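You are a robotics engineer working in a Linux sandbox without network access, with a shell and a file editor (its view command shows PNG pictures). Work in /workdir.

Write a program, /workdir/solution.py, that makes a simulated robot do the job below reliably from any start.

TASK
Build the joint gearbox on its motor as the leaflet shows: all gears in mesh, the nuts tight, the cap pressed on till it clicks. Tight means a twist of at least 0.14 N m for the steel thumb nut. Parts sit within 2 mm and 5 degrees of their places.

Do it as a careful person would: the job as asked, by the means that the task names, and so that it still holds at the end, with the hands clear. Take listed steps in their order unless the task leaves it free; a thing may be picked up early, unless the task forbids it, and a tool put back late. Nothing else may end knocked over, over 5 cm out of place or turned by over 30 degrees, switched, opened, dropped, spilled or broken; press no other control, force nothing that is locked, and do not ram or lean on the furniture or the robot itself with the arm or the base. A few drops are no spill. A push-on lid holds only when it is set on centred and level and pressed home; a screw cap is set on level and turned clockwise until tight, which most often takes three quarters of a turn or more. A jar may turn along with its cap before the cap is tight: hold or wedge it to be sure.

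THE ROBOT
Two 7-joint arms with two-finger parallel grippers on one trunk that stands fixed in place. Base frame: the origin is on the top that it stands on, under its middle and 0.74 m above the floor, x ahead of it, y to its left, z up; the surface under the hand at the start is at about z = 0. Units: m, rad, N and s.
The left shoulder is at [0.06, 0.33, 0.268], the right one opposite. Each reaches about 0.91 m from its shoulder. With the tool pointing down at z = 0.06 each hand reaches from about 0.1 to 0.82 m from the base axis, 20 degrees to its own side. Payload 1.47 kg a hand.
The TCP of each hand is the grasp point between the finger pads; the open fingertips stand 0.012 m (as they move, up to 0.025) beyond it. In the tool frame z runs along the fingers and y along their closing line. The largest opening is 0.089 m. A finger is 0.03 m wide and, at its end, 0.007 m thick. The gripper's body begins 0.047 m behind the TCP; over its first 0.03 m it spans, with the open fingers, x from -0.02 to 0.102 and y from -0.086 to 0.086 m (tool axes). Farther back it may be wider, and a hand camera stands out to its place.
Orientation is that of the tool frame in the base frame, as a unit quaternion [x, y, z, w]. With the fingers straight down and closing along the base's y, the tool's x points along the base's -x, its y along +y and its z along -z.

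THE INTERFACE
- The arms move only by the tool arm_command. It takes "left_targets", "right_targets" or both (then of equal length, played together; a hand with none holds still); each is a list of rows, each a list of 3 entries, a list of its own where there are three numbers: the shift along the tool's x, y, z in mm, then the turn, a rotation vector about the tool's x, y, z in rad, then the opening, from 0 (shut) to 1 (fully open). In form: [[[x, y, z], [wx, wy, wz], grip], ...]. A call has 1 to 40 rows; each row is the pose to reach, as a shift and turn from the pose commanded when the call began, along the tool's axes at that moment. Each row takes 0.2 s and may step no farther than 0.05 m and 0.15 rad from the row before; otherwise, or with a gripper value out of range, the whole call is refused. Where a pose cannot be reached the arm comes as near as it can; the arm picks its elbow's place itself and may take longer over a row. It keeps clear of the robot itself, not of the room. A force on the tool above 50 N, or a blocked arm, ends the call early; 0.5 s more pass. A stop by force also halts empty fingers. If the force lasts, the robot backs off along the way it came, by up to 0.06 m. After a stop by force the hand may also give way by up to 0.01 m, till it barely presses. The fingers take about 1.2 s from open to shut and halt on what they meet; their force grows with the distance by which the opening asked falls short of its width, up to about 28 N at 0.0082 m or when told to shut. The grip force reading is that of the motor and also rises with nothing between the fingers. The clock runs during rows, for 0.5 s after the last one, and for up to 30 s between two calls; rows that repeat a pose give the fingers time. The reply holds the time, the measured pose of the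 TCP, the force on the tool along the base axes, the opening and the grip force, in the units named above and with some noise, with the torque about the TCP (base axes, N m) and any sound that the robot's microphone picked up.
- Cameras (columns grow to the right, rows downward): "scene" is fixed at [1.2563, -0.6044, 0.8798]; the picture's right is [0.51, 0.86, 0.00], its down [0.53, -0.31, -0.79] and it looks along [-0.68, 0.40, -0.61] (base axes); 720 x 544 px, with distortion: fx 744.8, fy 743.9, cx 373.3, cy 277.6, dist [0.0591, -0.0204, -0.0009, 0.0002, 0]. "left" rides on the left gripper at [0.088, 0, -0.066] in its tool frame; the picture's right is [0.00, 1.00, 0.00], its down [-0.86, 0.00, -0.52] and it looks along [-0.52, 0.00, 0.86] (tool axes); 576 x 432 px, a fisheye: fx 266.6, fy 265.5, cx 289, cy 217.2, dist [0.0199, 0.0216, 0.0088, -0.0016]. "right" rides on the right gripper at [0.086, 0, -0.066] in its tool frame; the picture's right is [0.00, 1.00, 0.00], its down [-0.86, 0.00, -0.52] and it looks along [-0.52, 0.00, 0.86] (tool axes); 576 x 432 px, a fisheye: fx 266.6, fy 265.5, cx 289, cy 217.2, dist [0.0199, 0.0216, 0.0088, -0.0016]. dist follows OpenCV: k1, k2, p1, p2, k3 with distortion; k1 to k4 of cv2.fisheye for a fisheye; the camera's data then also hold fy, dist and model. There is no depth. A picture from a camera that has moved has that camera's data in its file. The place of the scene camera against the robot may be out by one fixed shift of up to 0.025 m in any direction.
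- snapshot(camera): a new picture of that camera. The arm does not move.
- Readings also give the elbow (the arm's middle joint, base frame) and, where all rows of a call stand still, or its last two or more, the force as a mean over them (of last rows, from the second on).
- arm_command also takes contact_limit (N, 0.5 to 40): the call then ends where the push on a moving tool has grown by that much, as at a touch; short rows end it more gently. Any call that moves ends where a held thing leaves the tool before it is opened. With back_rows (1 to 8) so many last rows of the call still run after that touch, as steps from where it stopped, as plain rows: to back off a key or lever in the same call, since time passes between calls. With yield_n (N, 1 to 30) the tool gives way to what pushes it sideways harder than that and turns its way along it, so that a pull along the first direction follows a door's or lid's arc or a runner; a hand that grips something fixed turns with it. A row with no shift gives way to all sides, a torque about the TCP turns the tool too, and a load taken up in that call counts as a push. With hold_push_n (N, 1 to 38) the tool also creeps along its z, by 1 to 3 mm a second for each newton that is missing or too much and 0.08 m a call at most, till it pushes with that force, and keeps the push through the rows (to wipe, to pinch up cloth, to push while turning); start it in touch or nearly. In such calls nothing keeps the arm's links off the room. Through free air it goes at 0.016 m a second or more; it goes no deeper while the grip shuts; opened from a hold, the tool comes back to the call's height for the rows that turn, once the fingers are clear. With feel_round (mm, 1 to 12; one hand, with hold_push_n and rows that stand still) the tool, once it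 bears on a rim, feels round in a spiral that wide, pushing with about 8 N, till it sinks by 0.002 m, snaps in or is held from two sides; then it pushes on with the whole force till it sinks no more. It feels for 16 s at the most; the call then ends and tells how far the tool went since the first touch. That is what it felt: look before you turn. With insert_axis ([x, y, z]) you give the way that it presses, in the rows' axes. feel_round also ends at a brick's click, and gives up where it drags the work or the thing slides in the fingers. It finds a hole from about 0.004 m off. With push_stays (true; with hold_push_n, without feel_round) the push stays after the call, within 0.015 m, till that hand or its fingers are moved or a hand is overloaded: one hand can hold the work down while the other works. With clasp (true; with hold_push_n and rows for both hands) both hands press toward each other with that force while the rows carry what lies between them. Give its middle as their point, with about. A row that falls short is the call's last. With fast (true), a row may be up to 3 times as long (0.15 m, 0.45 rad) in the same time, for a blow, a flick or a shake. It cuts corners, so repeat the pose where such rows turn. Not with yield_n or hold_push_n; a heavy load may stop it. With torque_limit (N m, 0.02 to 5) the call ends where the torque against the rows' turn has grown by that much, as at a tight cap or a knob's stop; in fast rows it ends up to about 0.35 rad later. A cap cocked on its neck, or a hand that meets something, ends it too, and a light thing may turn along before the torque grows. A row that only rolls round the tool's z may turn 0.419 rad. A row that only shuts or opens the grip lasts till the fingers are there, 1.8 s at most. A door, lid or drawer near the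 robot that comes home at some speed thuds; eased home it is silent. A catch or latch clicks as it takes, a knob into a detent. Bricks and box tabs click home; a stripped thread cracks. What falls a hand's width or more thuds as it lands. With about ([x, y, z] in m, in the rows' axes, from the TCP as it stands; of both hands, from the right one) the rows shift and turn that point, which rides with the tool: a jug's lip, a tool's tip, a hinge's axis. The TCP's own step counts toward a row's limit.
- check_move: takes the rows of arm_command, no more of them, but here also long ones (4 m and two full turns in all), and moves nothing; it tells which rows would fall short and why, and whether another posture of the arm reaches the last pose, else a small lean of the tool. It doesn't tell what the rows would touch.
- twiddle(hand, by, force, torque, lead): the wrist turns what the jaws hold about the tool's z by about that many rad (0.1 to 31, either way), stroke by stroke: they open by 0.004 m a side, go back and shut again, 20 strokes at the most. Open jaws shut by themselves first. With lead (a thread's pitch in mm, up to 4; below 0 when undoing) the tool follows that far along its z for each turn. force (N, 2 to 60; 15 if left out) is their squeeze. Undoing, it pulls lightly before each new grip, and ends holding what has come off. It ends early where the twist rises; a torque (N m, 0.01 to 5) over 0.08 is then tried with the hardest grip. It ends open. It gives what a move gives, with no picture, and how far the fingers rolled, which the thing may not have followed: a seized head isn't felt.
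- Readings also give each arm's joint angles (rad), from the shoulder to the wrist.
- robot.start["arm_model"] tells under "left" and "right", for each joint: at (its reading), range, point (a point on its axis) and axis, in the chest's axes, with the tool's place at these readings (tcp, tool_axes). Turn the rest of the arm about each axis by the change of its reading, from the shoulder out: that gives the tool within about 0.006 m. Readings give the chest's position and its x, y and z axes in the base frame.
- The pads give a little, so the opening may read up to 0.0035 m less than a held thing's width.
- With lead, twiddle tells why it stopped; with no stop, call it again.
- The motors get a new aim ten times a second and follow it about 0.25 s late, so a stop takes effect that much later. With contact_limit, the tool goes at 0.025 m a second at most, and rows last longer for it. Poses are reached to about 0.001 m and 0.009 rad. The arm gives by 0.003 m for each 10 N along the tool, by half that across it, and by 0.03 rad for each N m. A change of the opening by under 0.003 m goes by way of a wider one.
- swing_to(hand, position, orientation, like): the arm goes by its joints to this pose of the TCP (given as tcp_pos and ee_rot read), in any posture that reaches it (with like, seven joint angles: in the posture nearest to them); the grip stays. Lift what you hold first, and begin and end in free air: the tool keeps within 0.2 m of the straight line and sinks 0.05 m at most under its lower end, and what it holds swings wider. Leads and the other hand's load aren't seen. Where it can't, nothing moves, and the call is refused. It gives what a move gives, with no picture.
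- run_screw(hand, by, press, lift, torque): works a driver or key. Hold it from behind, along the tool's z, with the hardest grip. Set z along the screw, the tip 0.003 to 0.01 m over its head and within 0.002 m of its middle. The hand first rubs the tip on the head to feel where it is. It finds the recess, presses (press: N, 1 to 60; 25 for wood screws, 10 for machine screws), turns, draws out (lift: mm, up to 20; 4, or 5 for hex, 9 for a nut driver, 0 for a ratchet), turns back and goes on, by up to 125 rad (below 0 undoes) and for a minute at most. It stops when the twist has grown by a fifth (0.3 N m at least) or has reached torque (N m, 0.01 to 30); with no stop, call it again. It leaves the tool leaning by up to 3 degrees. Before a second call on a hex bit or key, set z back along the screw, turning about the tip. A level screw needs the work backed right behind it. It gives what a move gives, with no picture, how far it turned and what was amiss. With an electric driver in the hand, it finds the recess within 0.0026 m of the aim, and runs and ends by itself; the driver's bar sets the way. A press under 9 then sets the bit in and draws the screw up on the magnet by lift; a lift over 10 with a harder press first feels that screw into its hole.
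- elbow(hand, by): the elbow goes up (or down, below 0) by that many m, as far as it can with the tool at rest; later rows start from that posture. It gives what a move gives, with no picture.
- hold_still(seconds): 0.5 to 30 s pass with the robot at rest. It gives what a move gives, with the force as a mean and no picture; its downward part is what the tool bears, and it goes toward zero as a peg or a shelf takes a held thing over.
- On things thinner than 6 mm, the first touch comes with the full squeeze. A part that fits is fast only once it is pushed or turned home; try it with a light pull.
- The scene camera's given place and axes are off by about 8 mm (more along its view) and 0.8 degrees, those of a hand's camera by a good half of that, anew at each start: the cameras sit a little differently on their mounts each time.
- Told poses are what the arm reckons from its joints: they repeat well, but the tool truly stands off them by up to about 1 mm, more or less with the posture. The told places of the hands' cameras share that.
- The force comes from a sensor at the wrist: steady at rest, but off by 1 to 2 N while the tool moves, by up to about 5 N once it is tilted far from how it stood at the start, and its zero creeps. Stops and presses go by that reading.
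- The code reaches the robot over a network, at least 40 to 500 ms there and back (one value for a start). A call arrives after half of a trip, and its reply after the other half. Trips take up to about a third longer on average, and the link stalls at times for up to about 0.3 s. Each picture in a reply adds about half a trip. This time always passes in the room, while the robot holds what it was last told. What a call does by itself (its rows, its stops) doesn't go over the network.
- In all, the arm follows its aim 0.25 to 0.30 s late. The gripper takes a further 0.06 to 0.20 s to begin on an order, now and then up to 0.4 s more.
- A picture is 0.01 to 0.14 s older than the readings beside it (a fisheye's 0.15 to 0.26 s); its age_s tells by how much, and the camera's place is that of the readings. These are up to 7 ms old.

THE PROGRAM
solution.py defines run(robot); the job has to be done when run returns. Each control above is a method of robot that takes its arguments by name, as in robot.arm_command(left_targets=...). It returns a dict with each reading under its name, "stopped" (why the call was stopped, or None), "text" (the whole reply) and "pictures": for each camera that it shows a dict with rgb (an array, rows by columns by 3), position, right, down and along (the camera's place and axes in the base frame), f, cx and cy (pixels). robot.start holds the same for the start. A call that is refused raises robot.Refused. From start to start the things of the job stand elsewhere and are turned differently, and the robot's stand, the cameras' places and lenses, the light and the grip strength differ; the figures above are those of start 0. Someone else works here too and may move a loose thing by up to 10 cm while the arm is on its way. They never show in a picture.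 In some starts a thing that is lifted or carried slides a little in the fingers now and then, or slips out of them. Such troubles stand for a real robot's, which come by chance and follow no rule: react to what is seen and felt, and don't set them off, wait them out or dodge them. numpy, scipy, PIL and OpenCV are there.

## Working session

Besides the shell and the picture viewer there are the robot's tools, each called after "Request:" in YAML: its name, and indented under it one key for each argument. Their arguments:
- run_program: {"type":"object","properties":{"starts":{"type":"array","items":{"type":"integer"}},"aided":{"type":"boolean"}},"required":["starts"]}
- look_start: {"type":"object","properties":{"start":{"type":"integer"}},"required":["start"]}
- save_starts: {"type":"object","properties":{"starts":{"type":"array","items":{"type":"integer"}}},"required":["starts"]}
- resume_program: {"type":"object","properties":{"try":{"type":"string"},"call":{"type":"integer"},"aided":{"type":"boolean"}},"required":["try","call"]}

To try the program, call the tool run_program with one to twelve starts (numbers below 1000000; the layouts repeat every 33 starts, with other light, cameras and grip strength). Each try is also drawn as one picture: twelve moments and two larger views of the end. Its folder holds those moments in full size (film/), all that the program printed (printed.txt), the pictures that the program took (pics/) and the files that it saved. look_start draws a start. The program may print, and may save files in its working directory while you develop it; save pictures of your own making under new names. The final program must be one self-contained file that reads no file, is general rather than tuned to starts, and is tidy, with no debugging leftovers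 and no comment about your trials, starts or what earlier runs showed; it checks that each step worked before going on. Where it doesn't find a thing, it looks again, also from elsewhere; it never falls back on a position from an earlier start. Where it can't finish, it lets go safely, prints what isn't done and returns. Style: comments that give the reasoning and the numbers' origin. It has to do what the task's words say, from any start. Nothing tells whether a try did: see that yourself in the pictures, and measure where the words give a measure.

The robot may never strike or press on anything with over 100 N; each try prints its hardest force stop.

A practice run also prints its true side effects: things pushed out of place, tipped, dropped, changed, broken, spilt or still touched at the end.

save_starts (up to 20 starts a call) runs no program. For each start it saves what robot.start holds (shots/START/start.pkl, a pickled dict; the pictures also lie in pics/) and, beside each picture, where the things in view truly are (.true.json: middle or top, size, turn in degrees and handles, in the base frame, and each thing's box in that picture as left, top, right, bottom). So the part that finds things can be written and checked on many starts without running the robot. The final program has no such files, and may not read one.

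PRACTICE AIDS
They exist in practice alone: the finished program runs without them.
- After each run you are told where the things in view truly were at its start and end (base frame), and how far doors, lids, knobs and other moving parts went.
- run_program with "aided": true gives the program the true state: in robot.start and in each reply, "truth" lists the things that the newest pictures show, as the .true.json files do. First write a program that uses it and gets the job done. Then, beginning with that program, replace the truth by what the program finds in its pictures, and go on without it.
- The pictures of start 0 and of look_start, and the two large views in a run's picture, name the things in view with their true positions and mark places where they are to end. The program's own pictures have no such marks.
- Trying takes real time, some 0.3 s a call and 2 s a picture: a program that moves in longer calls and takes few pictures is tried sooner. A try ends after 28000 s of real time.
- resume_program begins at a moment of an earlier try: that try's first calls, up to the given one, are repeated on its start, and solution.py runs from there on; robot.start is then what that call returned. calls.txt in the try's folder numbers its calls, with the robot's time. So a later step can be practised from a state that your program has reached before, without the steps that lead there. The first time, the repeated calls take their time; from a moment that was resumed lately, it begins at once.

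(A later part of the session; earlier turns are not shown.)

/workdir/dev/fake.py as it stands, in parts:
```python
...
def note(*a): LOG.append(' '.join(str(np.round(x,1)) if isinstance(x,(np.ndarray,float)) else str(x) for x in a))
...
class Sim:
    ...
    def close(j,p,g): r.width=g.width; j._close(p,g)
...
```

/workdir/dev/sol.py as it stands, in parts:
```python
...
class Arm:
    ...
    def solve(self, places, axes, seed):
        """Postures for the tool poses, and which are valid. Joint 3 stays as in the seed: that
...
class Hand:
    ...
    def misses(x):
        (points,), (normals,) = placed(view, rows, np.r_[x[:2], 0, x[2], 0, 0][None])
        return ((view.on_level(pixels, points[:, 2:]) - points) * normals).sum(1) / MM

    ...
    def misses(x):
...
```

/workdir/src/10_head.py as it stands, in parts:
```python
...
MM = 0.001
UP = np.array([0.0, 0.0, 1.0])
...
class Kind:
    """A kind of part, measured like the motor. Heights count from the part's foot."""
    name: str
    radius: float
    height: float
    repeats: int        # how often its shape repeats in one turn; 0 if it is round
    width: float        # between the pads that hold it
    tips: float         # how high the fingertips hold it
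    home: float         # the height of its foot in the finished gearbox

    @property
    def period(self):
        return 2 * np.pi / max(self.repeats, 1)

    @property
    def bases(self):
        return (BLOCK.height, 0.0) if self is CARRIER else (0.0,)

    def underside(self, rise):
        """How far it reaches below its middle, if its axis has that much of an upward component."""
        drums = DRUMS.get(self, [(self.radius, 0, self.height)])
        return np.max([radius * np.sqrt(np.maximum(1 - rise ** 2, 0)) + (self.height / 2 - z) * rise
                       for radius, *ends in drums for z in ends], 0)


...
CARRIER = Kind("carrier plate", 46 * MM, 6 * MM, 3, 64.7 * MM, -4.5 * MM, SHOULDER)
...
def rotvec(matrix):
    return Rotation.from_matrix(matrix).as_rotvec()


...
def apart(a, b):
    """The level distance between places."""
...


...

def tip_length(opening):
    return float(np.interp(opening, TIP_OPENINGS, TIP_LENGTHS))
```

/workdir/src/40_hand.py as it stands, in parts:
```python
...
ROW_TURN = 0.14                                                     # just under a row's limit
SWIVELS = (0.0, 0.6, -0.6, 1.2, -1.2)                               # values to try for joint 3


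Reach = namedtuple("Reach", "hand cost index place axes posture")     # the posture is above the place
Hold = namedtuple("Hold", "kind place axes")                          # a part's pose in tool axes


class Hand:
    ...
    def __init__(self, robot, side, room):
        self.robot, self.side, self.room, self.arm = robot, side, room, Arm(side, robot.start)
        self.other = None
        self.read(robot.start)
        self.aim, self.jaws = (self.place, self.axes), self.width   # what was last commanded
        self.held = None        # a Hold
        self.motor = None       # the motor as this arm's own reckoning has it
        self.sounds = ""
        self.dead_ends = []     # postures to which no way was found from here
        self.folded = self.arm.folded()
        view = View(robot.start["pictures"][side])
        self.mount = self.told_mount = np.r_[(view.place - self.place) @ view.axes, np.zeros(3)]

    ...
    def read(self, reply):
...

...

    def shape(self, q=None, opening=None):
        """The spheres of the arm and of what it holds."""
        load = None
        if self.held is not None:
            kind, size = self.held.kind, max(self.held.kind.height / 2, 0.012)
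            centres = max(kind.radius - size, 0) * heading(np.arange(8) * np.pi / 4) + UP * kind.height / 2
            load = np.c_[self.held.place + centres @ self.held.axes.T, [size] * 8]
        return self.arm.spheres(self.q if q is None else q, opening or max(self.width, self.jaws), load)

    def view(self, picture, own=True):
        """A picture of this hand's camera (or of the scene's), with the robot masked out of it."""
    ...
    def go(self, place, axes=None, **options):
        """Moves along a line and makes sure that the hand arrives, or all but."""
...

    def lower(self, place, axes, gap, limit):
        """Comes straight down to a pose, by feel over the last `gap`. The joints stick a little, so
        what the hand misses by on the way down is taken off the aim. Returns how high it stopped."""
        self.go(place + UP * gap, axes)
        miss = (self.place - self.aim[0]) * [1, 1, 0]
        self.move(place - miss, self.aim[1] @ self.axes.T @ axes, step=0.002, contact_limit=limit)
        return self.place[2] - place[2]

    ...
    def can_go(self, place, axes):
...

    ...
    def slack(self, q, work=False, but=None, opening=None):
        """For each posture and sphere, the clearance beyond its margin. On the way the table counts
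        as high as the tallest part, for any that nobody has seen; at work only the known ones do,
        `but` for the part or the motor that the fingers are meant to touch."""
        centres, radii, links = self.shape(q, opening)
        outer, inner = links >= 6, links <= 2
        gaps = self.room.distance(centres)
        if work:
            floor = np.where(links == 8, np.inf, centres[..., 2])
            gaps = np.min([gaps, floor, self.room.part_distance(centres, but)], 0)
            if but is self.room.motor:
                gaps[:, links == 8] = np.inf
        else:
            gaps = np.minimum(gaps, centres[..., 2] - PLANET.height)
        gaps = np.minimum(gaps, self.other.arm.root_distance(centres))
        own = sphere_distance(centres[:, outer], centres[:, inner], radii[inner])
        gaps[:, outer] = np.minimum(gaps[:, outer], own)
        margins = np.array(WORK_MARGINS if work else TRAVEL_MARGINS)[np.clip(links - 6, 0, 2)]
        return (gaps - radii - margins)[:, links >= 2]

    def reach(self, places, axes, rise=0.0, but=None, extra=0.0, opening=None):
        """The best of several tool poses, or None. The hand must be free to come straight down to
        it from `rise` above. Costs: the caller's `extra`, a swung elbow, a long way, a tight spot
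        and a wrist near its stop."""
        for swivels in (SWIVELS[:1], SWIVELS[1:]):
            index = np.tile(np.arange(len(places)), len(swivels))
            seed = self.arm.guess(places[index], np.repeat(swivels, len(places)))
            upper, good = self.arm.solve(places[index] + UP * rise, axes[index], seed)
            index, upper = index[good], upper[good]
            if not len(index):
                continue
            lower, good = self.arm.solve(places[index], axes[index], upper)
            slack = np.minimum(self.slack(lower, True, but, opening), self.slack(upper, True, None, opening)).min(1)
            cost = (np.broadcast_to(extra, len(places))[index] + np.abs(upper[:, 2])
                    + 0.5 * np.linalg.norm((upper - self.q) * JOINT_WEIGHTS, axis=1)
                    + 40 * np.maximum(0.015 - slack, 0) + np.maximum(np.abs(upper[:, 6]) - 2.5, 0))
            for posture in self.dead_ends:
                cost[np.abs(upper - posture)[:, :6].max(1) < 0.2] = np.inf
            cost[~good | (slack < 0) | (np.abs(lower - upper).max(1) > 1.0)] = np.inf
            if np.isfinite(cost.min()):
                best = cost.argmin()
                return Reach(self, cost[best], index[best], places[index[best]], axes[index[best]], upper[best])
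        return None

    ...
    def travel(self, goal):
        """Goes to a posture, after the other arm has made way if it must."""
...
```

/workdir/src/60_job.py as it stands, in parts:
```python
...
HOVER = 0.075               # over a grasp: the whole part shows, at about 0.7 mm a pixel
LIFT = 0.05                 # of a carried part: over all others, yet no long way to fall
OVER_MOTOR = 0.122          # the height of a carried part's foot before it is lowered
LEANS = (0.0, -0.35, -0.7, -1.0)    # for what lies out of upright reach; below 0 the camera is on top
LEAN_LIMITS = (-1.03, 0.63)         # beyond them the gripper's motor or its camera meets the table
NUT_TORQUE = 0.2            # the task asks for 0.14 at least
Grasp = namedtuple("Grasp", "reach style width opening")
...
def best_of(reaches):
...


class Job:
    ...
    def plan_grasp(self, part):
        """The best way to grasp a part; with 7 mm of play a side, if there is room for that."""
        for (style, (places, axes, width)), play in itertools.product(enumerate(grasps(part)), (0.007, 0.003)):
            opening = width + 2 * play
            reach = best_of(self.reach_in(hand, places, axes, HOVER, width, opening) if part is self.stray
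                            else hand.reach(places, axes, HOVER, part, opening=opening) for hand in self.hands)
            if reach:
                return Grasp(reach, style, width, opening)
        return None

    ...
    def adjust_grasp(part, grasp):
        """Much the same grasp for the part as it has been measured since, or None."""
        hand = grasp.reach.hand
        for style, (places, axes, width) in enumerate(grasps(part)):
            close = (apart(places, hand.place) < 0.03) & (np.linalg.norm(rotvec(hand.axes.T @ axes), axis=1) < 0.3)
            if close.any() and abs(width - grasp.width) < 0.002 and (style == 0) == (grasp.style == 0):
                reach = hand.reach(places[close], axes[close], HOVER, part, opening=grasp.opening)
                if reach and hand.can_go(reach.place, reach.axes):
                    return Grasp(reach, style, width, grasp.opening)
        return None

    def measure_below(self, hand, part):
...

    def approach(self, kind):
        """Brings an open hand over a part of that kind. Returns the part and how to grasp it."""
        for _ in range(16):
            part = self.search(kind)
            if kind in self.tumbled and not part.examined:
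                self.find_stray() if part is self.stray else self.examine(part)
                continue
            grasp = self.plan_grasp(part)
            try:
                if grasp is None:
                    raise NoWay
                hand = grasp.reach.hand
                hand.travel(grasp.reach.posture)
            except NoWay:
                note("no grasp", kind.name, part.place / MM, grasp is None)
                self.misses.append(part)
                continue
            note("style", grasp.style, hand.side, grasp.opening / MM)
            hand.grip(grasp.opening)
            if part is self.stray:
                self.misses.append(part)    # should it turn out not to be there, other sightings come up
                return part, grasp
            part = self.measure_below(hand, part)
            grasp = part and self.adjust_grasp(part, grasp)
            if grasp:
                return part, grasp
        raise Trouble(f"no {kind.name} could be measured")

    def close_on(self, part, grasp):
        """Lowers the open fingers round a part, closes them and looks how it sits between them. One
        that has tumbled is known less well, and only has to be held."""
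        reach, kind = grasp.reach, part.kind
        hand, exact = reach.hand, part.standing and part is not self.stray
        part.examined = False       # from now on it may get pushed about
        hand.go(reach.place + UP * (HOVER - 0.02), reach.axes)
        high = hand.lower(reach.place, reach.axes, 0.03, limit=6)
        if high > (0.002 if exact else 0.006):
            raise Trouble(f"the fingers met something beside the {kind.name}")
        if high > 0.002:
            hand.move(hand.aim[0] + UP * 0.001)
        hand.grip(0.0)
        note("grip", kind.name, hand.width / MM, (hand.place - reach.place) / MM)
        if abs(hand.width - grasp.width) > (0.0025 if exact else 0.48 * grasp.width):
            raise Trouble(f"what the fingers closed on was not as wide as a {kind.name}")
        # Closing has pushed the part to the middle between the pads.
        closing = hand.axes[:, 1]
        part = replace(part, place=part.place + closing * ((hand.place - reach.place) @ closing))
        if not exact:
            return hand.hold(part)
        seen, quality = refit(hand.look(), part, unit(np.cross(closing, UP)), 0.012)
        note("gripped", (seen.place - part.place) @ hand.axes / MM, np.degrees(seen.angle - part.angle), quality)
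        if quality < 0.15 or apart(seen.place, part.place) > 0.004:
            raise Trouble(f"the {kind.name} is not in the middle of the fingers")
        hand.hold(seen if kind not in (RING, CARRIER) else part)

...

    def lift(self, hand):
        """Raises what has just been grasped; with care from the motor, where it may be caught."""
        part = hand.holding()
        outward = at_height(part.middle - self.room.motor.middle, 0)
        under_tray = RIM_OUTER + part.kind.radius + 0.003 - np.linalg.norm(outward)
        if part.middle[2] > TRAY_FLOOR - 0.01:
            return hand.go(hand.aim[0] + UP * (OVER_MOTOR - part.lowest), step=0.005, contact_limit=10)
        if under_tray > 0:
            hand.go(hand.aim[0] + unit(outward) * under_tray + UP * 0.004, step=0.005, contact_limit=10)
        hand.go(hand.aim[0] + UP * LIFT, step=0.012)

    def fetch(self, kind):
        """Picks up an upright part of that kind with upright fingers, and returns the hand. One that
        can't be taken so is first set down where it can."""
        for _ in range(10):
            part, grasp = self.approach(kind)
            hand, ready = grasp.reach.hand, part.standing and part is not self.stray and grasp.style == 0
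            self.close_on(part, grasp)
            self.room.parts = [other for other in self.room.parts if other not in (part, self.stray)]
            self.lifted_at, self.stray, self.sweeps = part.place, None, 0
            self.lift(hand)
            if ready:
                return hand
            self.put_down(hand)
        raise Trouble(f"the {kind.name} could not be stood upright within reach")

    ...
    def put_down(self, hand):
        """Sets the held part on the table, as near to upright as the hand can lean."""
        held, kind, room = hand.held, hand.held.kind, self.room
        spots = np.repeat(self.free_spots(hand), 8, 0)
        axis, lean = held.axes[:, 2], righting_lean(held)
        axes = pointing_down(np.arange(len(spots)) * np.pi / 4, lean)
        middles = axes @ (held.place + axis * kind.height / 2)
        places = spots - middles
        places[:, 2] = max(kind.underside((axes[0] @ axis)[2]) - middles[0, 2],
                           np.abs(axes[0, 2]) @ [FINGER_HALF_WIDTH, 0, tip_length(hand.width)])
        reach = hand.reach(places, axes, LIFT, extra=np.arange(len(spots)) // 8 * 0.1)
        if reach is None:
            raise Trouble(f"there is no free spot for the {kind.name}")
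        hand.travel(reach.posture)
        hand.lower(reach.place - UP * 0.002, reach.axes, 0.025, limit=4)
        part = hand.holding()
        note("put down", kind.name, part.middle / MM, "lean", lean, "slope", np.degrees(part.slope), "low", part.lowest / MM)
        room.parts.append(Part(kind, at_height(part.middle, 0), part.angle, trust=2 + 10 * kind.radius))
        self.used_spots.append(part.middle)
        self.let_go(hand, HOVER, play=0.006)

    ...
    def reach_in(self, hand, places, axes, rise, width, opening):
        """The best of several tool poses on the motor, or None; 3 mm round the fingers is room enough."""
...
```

```bash
cd /workdir; rm -rf dev/src_v4; cp -r src dev/src_v4; python - <<'E'
def sub(f,a,b,n=1):
    s=open(f).read(); assert s.count(a)==n,(f,a,s.count(a)); open(f,'w').write(s.replace(a,b))
H,J,D='src/40_hand.py','src/60_job.py','src/10_head.py'
sub(D,'''def tip_length(opening):''','''def retreat(axes):
    """The way up from a grasp on the table, per unit of height. A leaning hand also backs off, which
    takes it away from what it leans for: the end of its reach, or a column of the robot."""
    return UP - axes[..., 2] * [1, 1, 0]


def tip_length(opening):''')
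sub(H,'''SWIVELS = (0.0, 0.6, -0.6, 1.2, -1.2)                               # values to try for joint 3


Reach = namedtuple("Reach", "hand cost index place axes posture")     # the posture is above the place
Hold = namedtuple("Hold", "kind place axes")                          # a part's pose in tool axes
''','''SWIVELS = (0.0, 0.6, -0.6, 1.2, -1.2)                               # values to try for joint 3
KEEP_OUT = 0.08         # check_move lets fingers no nearer than this to the axis of an arm's column

Reach = namedtuple("Reach", "hand cost index place axes way posture")   # the posture is up along the way
Hold = namedtuple("Hold", "kind place axes")                            # a part's pose in tool axes
''')
sub(H,'''        self.dead_ends = []     # postures to which no way was found from here
''','''        self.dead_ends = []     # postures to which no way was found from here
        self.refused = []       # postures from which the robot would not go down to a part
''')
sub(H,'''    def lower(self, place, axes, gap, limit):
        """Comes straight down to a pose, by feel over the last `gap`. The joints stick a little, so
        what the hand misses by on the way down is taken off the aim. Returns how high it stopped."""
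        self.go(place + UP * gap, axes)''','''    def lower(self, place, axes, gap, limit, way=UP):
        """Comes down to a pose, by feel over the last `gap`. The joints stick a little, so what the
        hand misses by on the way down is taken off the aim. Returns how high it stopped."""
        self.go(place + way * gap, axes)''')
sub(H,'''        gaps[:, outer] = np.minimum(gaps[:, outer], own)
''','''        gaps[:, outer] = np.minimum(gaps[:, outer], own)
        for hand in (self, self.other):
            column = apart(centres[:, fingers], hand.arm.shoulder) - KEEP_OUT
            gaps[:, fingers] = np.minimum(gaps[:, fingers], column)
''')
sub(H,'''        outer, inner = links >= 6, links <= 2
''','''        fingers, outer, inner = links == 8, links >= 6, links <= 2
''')
sub(H,'''np.where(links == 8, np.inf, centres[..., 2])''','''np.where(fingers, np.inf, centres[..., 2])''')
sub(H,'''gaps[:, links == 8] = np.inf''','''gaps[:, fingers] = np.inf''')
sub(H,'''extra=0.0, opening=None):
        """The best of several tool poses, or None. The hand must be free to come straight down to
        it from `rise` above. Costs: the caller's `extra`, a swung elbow, a long way, a tight spot
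        and a wrist near its stop."""
''','''extra=0.0, opening=None, ways=UP):
        """The best of several tool poses, or None. The hand must be free to come down to it along its
        way from `rise` above. Costs: the caller's `extra`, a swung elbow, a long way, a tight spot
        and a wrist near its stop."""
        ways = np.broadcast_to(ways, places.shape)
''')
sub(H,'''self.arm.solve(places[index] + UP * rise, axes[index], seed)''','''self.arm.solve(places[index] + ways[index] * rise, axes[index], seed)''')
sub(H,'''for posture in self.dead_ends:''','''for posture in self.dead_ends + self.refused:''')
sub(H,'''                best = cost.argmin()
                return Reach(self, cost[best], index[best], places[index[best]], axes[index[best]], upper[best])''',
'''                best = index[cost.argmin()]
                return Reach(self, cost.min(), best, places[best], axes[best], ways[best], upper[cost.argmin()])''')
sub(J,'''LEANS = (0.0, -0.35, -0.7, -1.0)    # for what lies out of upright reach; below 0 the camera is on top''',
'''LEANS = (0.0, -0.35, -0.7, -1.0, 0.6)   # for what lies out of upright reach; below 0 the camera is on top''')
sub(J,'''LEAN_LIMITS = (-1.03, 0.63)         #''','''LEAN_LIMITS = (-1.03, 0.63)             #''')
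sub(J,'''            reach = best_of(self.reach_in(hand, places, axes, HOVER, width, opening) if part is self.stray
                            else hand.reach(places, axes, HOVER, part, opening=opening) for hand in self.hands)
''','''            reach = best_of(self.reach_in(hand, places, axes, HOVER, width, opening) if part is self.stray
                            else hand.reach(places, axes, HOVER, part, opening=opening, ways=retreat(axes))
                            for hand in self.hands)
''')
sub(J,'''            close = (apart(places, hand.place) < 0.03) & (np.linalg.norm(rotvec(hand.axes.T @ axes), axis=1) < 0.3)
            if close.any() and abs(width - grasp.width) < 0.002 and (style == 0) == (grasp.style == 0):
                reach = hand.reach(places[close], axes[close], HOVER, part, opening=grasp.opening)
                if reach and hand.can_go(reach.place, reach.axes):
                    return Grasp(reach, style, width, grasp.opening)
        return None
''','''            close = apart(places + retreat(axes) * HOVER, hand.place) < 0.03
            close &= np.linalg.norm(rotvec(hand.axes.T @ axes), axis=1) < 0.3
            if close.any() and abs(width - grasp.width) < 0.002 and (style == 0) == (grasp.style == 0):
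                places, axes = places[close], axes[close]
                reach = hand.reach(places, axes, HOVER, part, opening=grasp.opening, ways=retreat(axes))
                if reach and hand.can_go(reach.place, reach.axes):
                    return Grasp(reach, style, width, grasp.opening)
                if reach:
                    note("refused", reach.posture)
                    hand.refused.append(reach.posture)
        return None
''')
sub(J,'''            try:
                if grasp is None:
                    raise NoWay
                hand = grasp.reach.hand
                hand.travel(grasp.reach.posture)
            except NoWay:
                note("no grasp", kind.name, part.place / MM, grasp is None)
                self.misses.append(part)
                continue
''','''            if grasp is None:
                note("no grasp", kind.name, part.place / MM)
                self.misses.append(part)
                self.forget_refusals()
                continue
            hand = grasp.reach.hand
            try:
                hand.travel(grasp.reach.posture)
            except NoWay:       # that posture is now a dead end, so the next plan takes another
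                note("no way", kind.name, part.place / MM, hand.side, grasp.style, grasp.reach.posture)
                continue
''')
sub(J,'''    def approach(self, kind):''','''    def forget_refusals(self):
        for hand in self.hands:
            hand.refused = []

    def approach(self, kind):''')
sub(J,'''        hand.go(reach.place + UP * (HOVER - 0.02), reach.axes)
        high = hand.lower(reach.place, reach.axes, 0.03, limit=6)''','''        hand.go(reach.place + reach.way * (HOVER - 0.02), reach.axes)
        high = hand.lower(reach.place, reach.axes, 0.03, limit=6, way=reach.way)''')
sub(J,'''    def lift(self, hand):''','''    def lift(self, hand, way=UP):''')
sub(J,'''hand.go(hand.aim[0] + UP * LIFT, step=0.012)''','''hand.go(hand.aim[0] + way * LIFT, step=0.012)''')
sub(J,'''            self.lift(hand)
            if ready:''','''            self.forget_refusals()
            self.lift(hand, grasp.reach.way)
            if ready:''')
E
dev/mk.sh; cd dev; (for s in 23 26 3 17 13 9; do OMP_NUM_THREADS=1 python fake.py $s & done; wait); nproc
```

```text
The gearbox is built.
9 seen 10 built 10 {'swing': 57, 'rows': 932, 'look': 77} sweep 94 11s llrlllllrrrr ['1', '1'] rooms ['6.8', '3.5', '1.6', '2.0', '2.5', '2.5', '4.0', '4.0', '4.0', '4.0']
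The gearbox is built.
13 seen 10 built 10 {'swing': 56, 'rows': 967, 'look': 79} sweep 98 11s llrrrrrrlrrrr ['1', '1', '1'] rooms ['5.0', '2.7', '3.4', '2.7', '2.3', '2.5', '4.0', '4.0', '4.0', '4.0']
The gearbox is built.
23 seen 10 built 10 {'swing': 53, 'rows': 902, 'look': 77} sweep 98 11s lllllllrrlll ['2', '1'] rooms ['7.9', '2.2', '2.0', '2.2', '2.5', '1.4', '4.0', '3.5', '4.0', '4.0']
The gearbox is built.
17 seen 10 built 10 {'swing': 54, 'rows': 867, 'look': 75} sweep 102 12s llrllrrrrrr ['2'] rooms ['4.0', '2.1', '3.4', '1.6', '2.5', '1.5', '4.0', '4.0', '4.0', '4.0']
The gearbox is built.
26 seen 10 built 10 {'swing': 62, 'rows': 903, 'look': 77} sweep 104 13s llrlllllllrr ['2', '1'] rooms ['5.9', '1.4', '3.4', '2.0', '2.3', '1.4', '4.0', '4.0', '3.5', '4.0']
The gearbox is built.
3 seen 10 built 10 {'swing': 58, 'rows': 1187, 'look': 83} sweep 99 14s rrrrrllllrrllll ['2', '1', '2', '1', '1'] rooms ['7.9', '2.2', '2.7', '1.6', '2.3', '1.5', '4.0', '4.0', '3.5', '4.0']
2
```

```bash
cd /workdir; python - <<'E'
def sub(f,a,b,n=1):
    s=open(f).read(); assert s.count(a)==n,(f,a,s.count(a)); open(f,'w').write(s.replace(a,b))
H,J,D='src/40_hand.py','src/60_job.py','src/10_head.py'
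sub(H,'''    def shape(self, q=None, opening=None):''','''    @property
    def sag(self):
        """How much lower the held part may come to hang: a carrier held by one arm can pivot on the pads."""
        return 0.055 if self.held.kind is CARRIER and self.width < CARRIER.width / 2 else 0.0

    def shape(self, q=None, opening=None):''')
sub(H,'''            load = np.c_[self.held.place + centres @ self.held.axes.T, [size] * 8]
''','''            load = np.c_[self.held.place + centres @ self.held.axes.T, [size] * 8]
            if self.sag:
                load = np.r_[load, [[0, 0, tip_length(self.width), self.sag]]]
''')
sub(J,'''hand.go(hand.aim[0] + way * LIFT, step=0.012)''','''hand.go(hand.aim[0] + way * LIFT + UP * hand.sag, step=0.012)''')
sub(J,'''hand.reach(places, axes, LIFT, extra=np.arange''','''hand.reach(places, axes, LIFT + hand.sag, extra=np.arange''')
sub(J,'''reach.axes, 0.025, limit=4)''','''reach.axes, 0.025 + hand.sag, limit=4)''')
E
dev/mk.sh; cd dev; OMP_NUM_THREADS=1 python fake.py $(seq 0 16) > /tmp/f1.txt & OMP_NUM_THREADS=1 python fake.py $(seq 17 32) > /tmp/f2.txt; wait; cat /tmp/f1.txt /tmp/f2.txt | grep -v "gearbox is built" | sed -E "s/rooms \[[^]]*\]//"; cd ..; dev/mk.sh dev/log.py
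```

```text
0 seen 10 built 10 {'swing': 50, 'rows': 860, 'look': 75} sweep 93 3s llllllrrrrr ['1'] 
1 seen 10 built 10 {'swing': 54, 'rows': 826, 'look': 75} sweep 91 3s llrlllrrrrr ['1'] 
2 seen 10 built 10 {'swing': 49, 'rows': 929, 'look': 77} sweep 91 3s llllllllllll ['1', '2'] 
3 seen 10 built 10 {'swing': 58, 'rows': 1187, 'look': 83} sweep 99 6s rrrrrllllrrllll ['2', '1', '2', '1', '1'] 
4 seen 10 built 10 {'swing': 55, 'rows': 949, 'look': 77} sweep 92 4s rrrllllrrrrr ['1', '1'] 
5 seen 10 built 10 {'swing': 59, 'rows': 988, 'look': 79} sweep 101 4s llllrrllllrrr ['1', '2', '1'] 
6 seen 10 built 10 {'swing': 49, 'rows': 903, 'look': 77} sweep 84 3s lllrrrrrrrrr ['1', '1'] 
7 seen 10 built 10 {'swing': 57, 'rows': 837, 'look': 75} sweep 107 4s lllrlllllrl ['2'] 
8 seen 10 built 10 {'swing': 54, 'rows': 904, 'look': 77} sweep 95 4s lllllllllrrl ['1', '1'] 
9 seen 10 built 10 {'swing': 57, 'rows': 964, 'look': 77} sweep 94 3s llrlllllrrrr ['1', '1'] 
10 seen 10 built 10 {'swing': 57, 'rows': 819, 'look': 75} sweep 98 3s rlrllrlllll ['1'] 
11 seen 10 built 10 {'swing': 51, 'rows': 840, 'look': 75} sweep 100 4s rrllllllrll ['1'] 
12 seen 10 built 10 {'swing': 57, 'rows': 834, 'look': 75} sweep 91 3s lrrllllrrrr ['1'] 
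13 seen 10 built 10 {'swing': 56, 'rows': 999, 'look': 79} sweep 98 3s llrrrrrrlrrrr ['1', '1', '1'] 
14 seen 10 built 10 {'swing': 53, 'rows': 773, 'look': 73} sweep 101 3s rrllrrrlll [] 
15 seen 10 built 10 {'swing': 63, 'rows': 1070, 'look': 81} sweep 111 4s rlrrllllllllll ['1', '1', '1', '1'] 
16 seen 10 built 10 {'swing': 52, 'rows': 799, 'look': 73} sweep 92 3s rrrrlllrrr [] 
17 seen 10 built 10 {'swing': 54, 'rows': 867, 'look': 75} sweep 102 4s llrllrrrrrr ['2'] 
18 seen 10 built 10 {'swing': 57, 'rows': 1169, 'look': 81} sweep 95 6s lllllllllllllr ['1', '1', '1', '1'] 
19 seen 10 built 10 {'swing': 52, 'rows': 819, 'look': 75} sweep 89 3s rrllrrrrlll ['1'] 
20 seen 10 built 10 {'swing': 51, 'rows': 763, 'look': 73} sweep 92 3s lrrrlrrrrr [] 
21 seen 10 built 10 {'swing': 51, 'rows': 830, 'look': 75} sweep 88 3s lllllllllll ['1'] 
22 seen 10 built 10 {'swing': 53, 'rows': 928, 'look': 77} sweep 90 3s rrrrrrrrrrrr ['1', '1'] 
23 seen 10 built 10 {'swing': 53, 'rows': 902, 'look': 77} sweep 98 4s lllllllrrlll ['2', '1'] 
24 seen 10 built 10 {'swing': 51, 'rows': 965, 'look': 77} sweep 95 3s llllllllllrr ['1', '2'] 
25 seen 10 built 10 {'swing': 58, 'rows': 831, 'look': 75} sweep 95 3s rrlrrllllll ['2'] 
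26 seen 10 built 10 {'swing': 62, 'rows': 903, 'look': 77} sweep 104 5s llrlllllllrr ['2', '1'] 
27 seen 10 built 10 {'swing': 51, 'rows': 810, 'look': 75} sweep 91 3s lllllllllrr ['1'] 
28 seen 10 built 10 {'swing': 64, 'rows': 920, 'look': 77} sweep 100 4s lrlrrllrrrll ['1', '1'] 
29 seen 10 built 10 {'swing': 60, 'rows': 1072, 'look': 79} sweep 102 4s llrrlllrlllll ['1', '1', '2'] 
30 seen 10 built 10 {'swing': 54, 'rows': 911, 'look': 77} sweep 89 3s rrrlllllllll ['1', '2'] 
31 seen 10 built 10 {'swing': 55, 'rows': 974, 'look': 79} sweep 86 3s llllllrrrrrrr ['1', '1', '1'] 
32 seen 10 built 10 {'swing': 53, 'rows': 980, 'look': 77} sweep 93 3s llllllllllrr ['1', '2'] 
```

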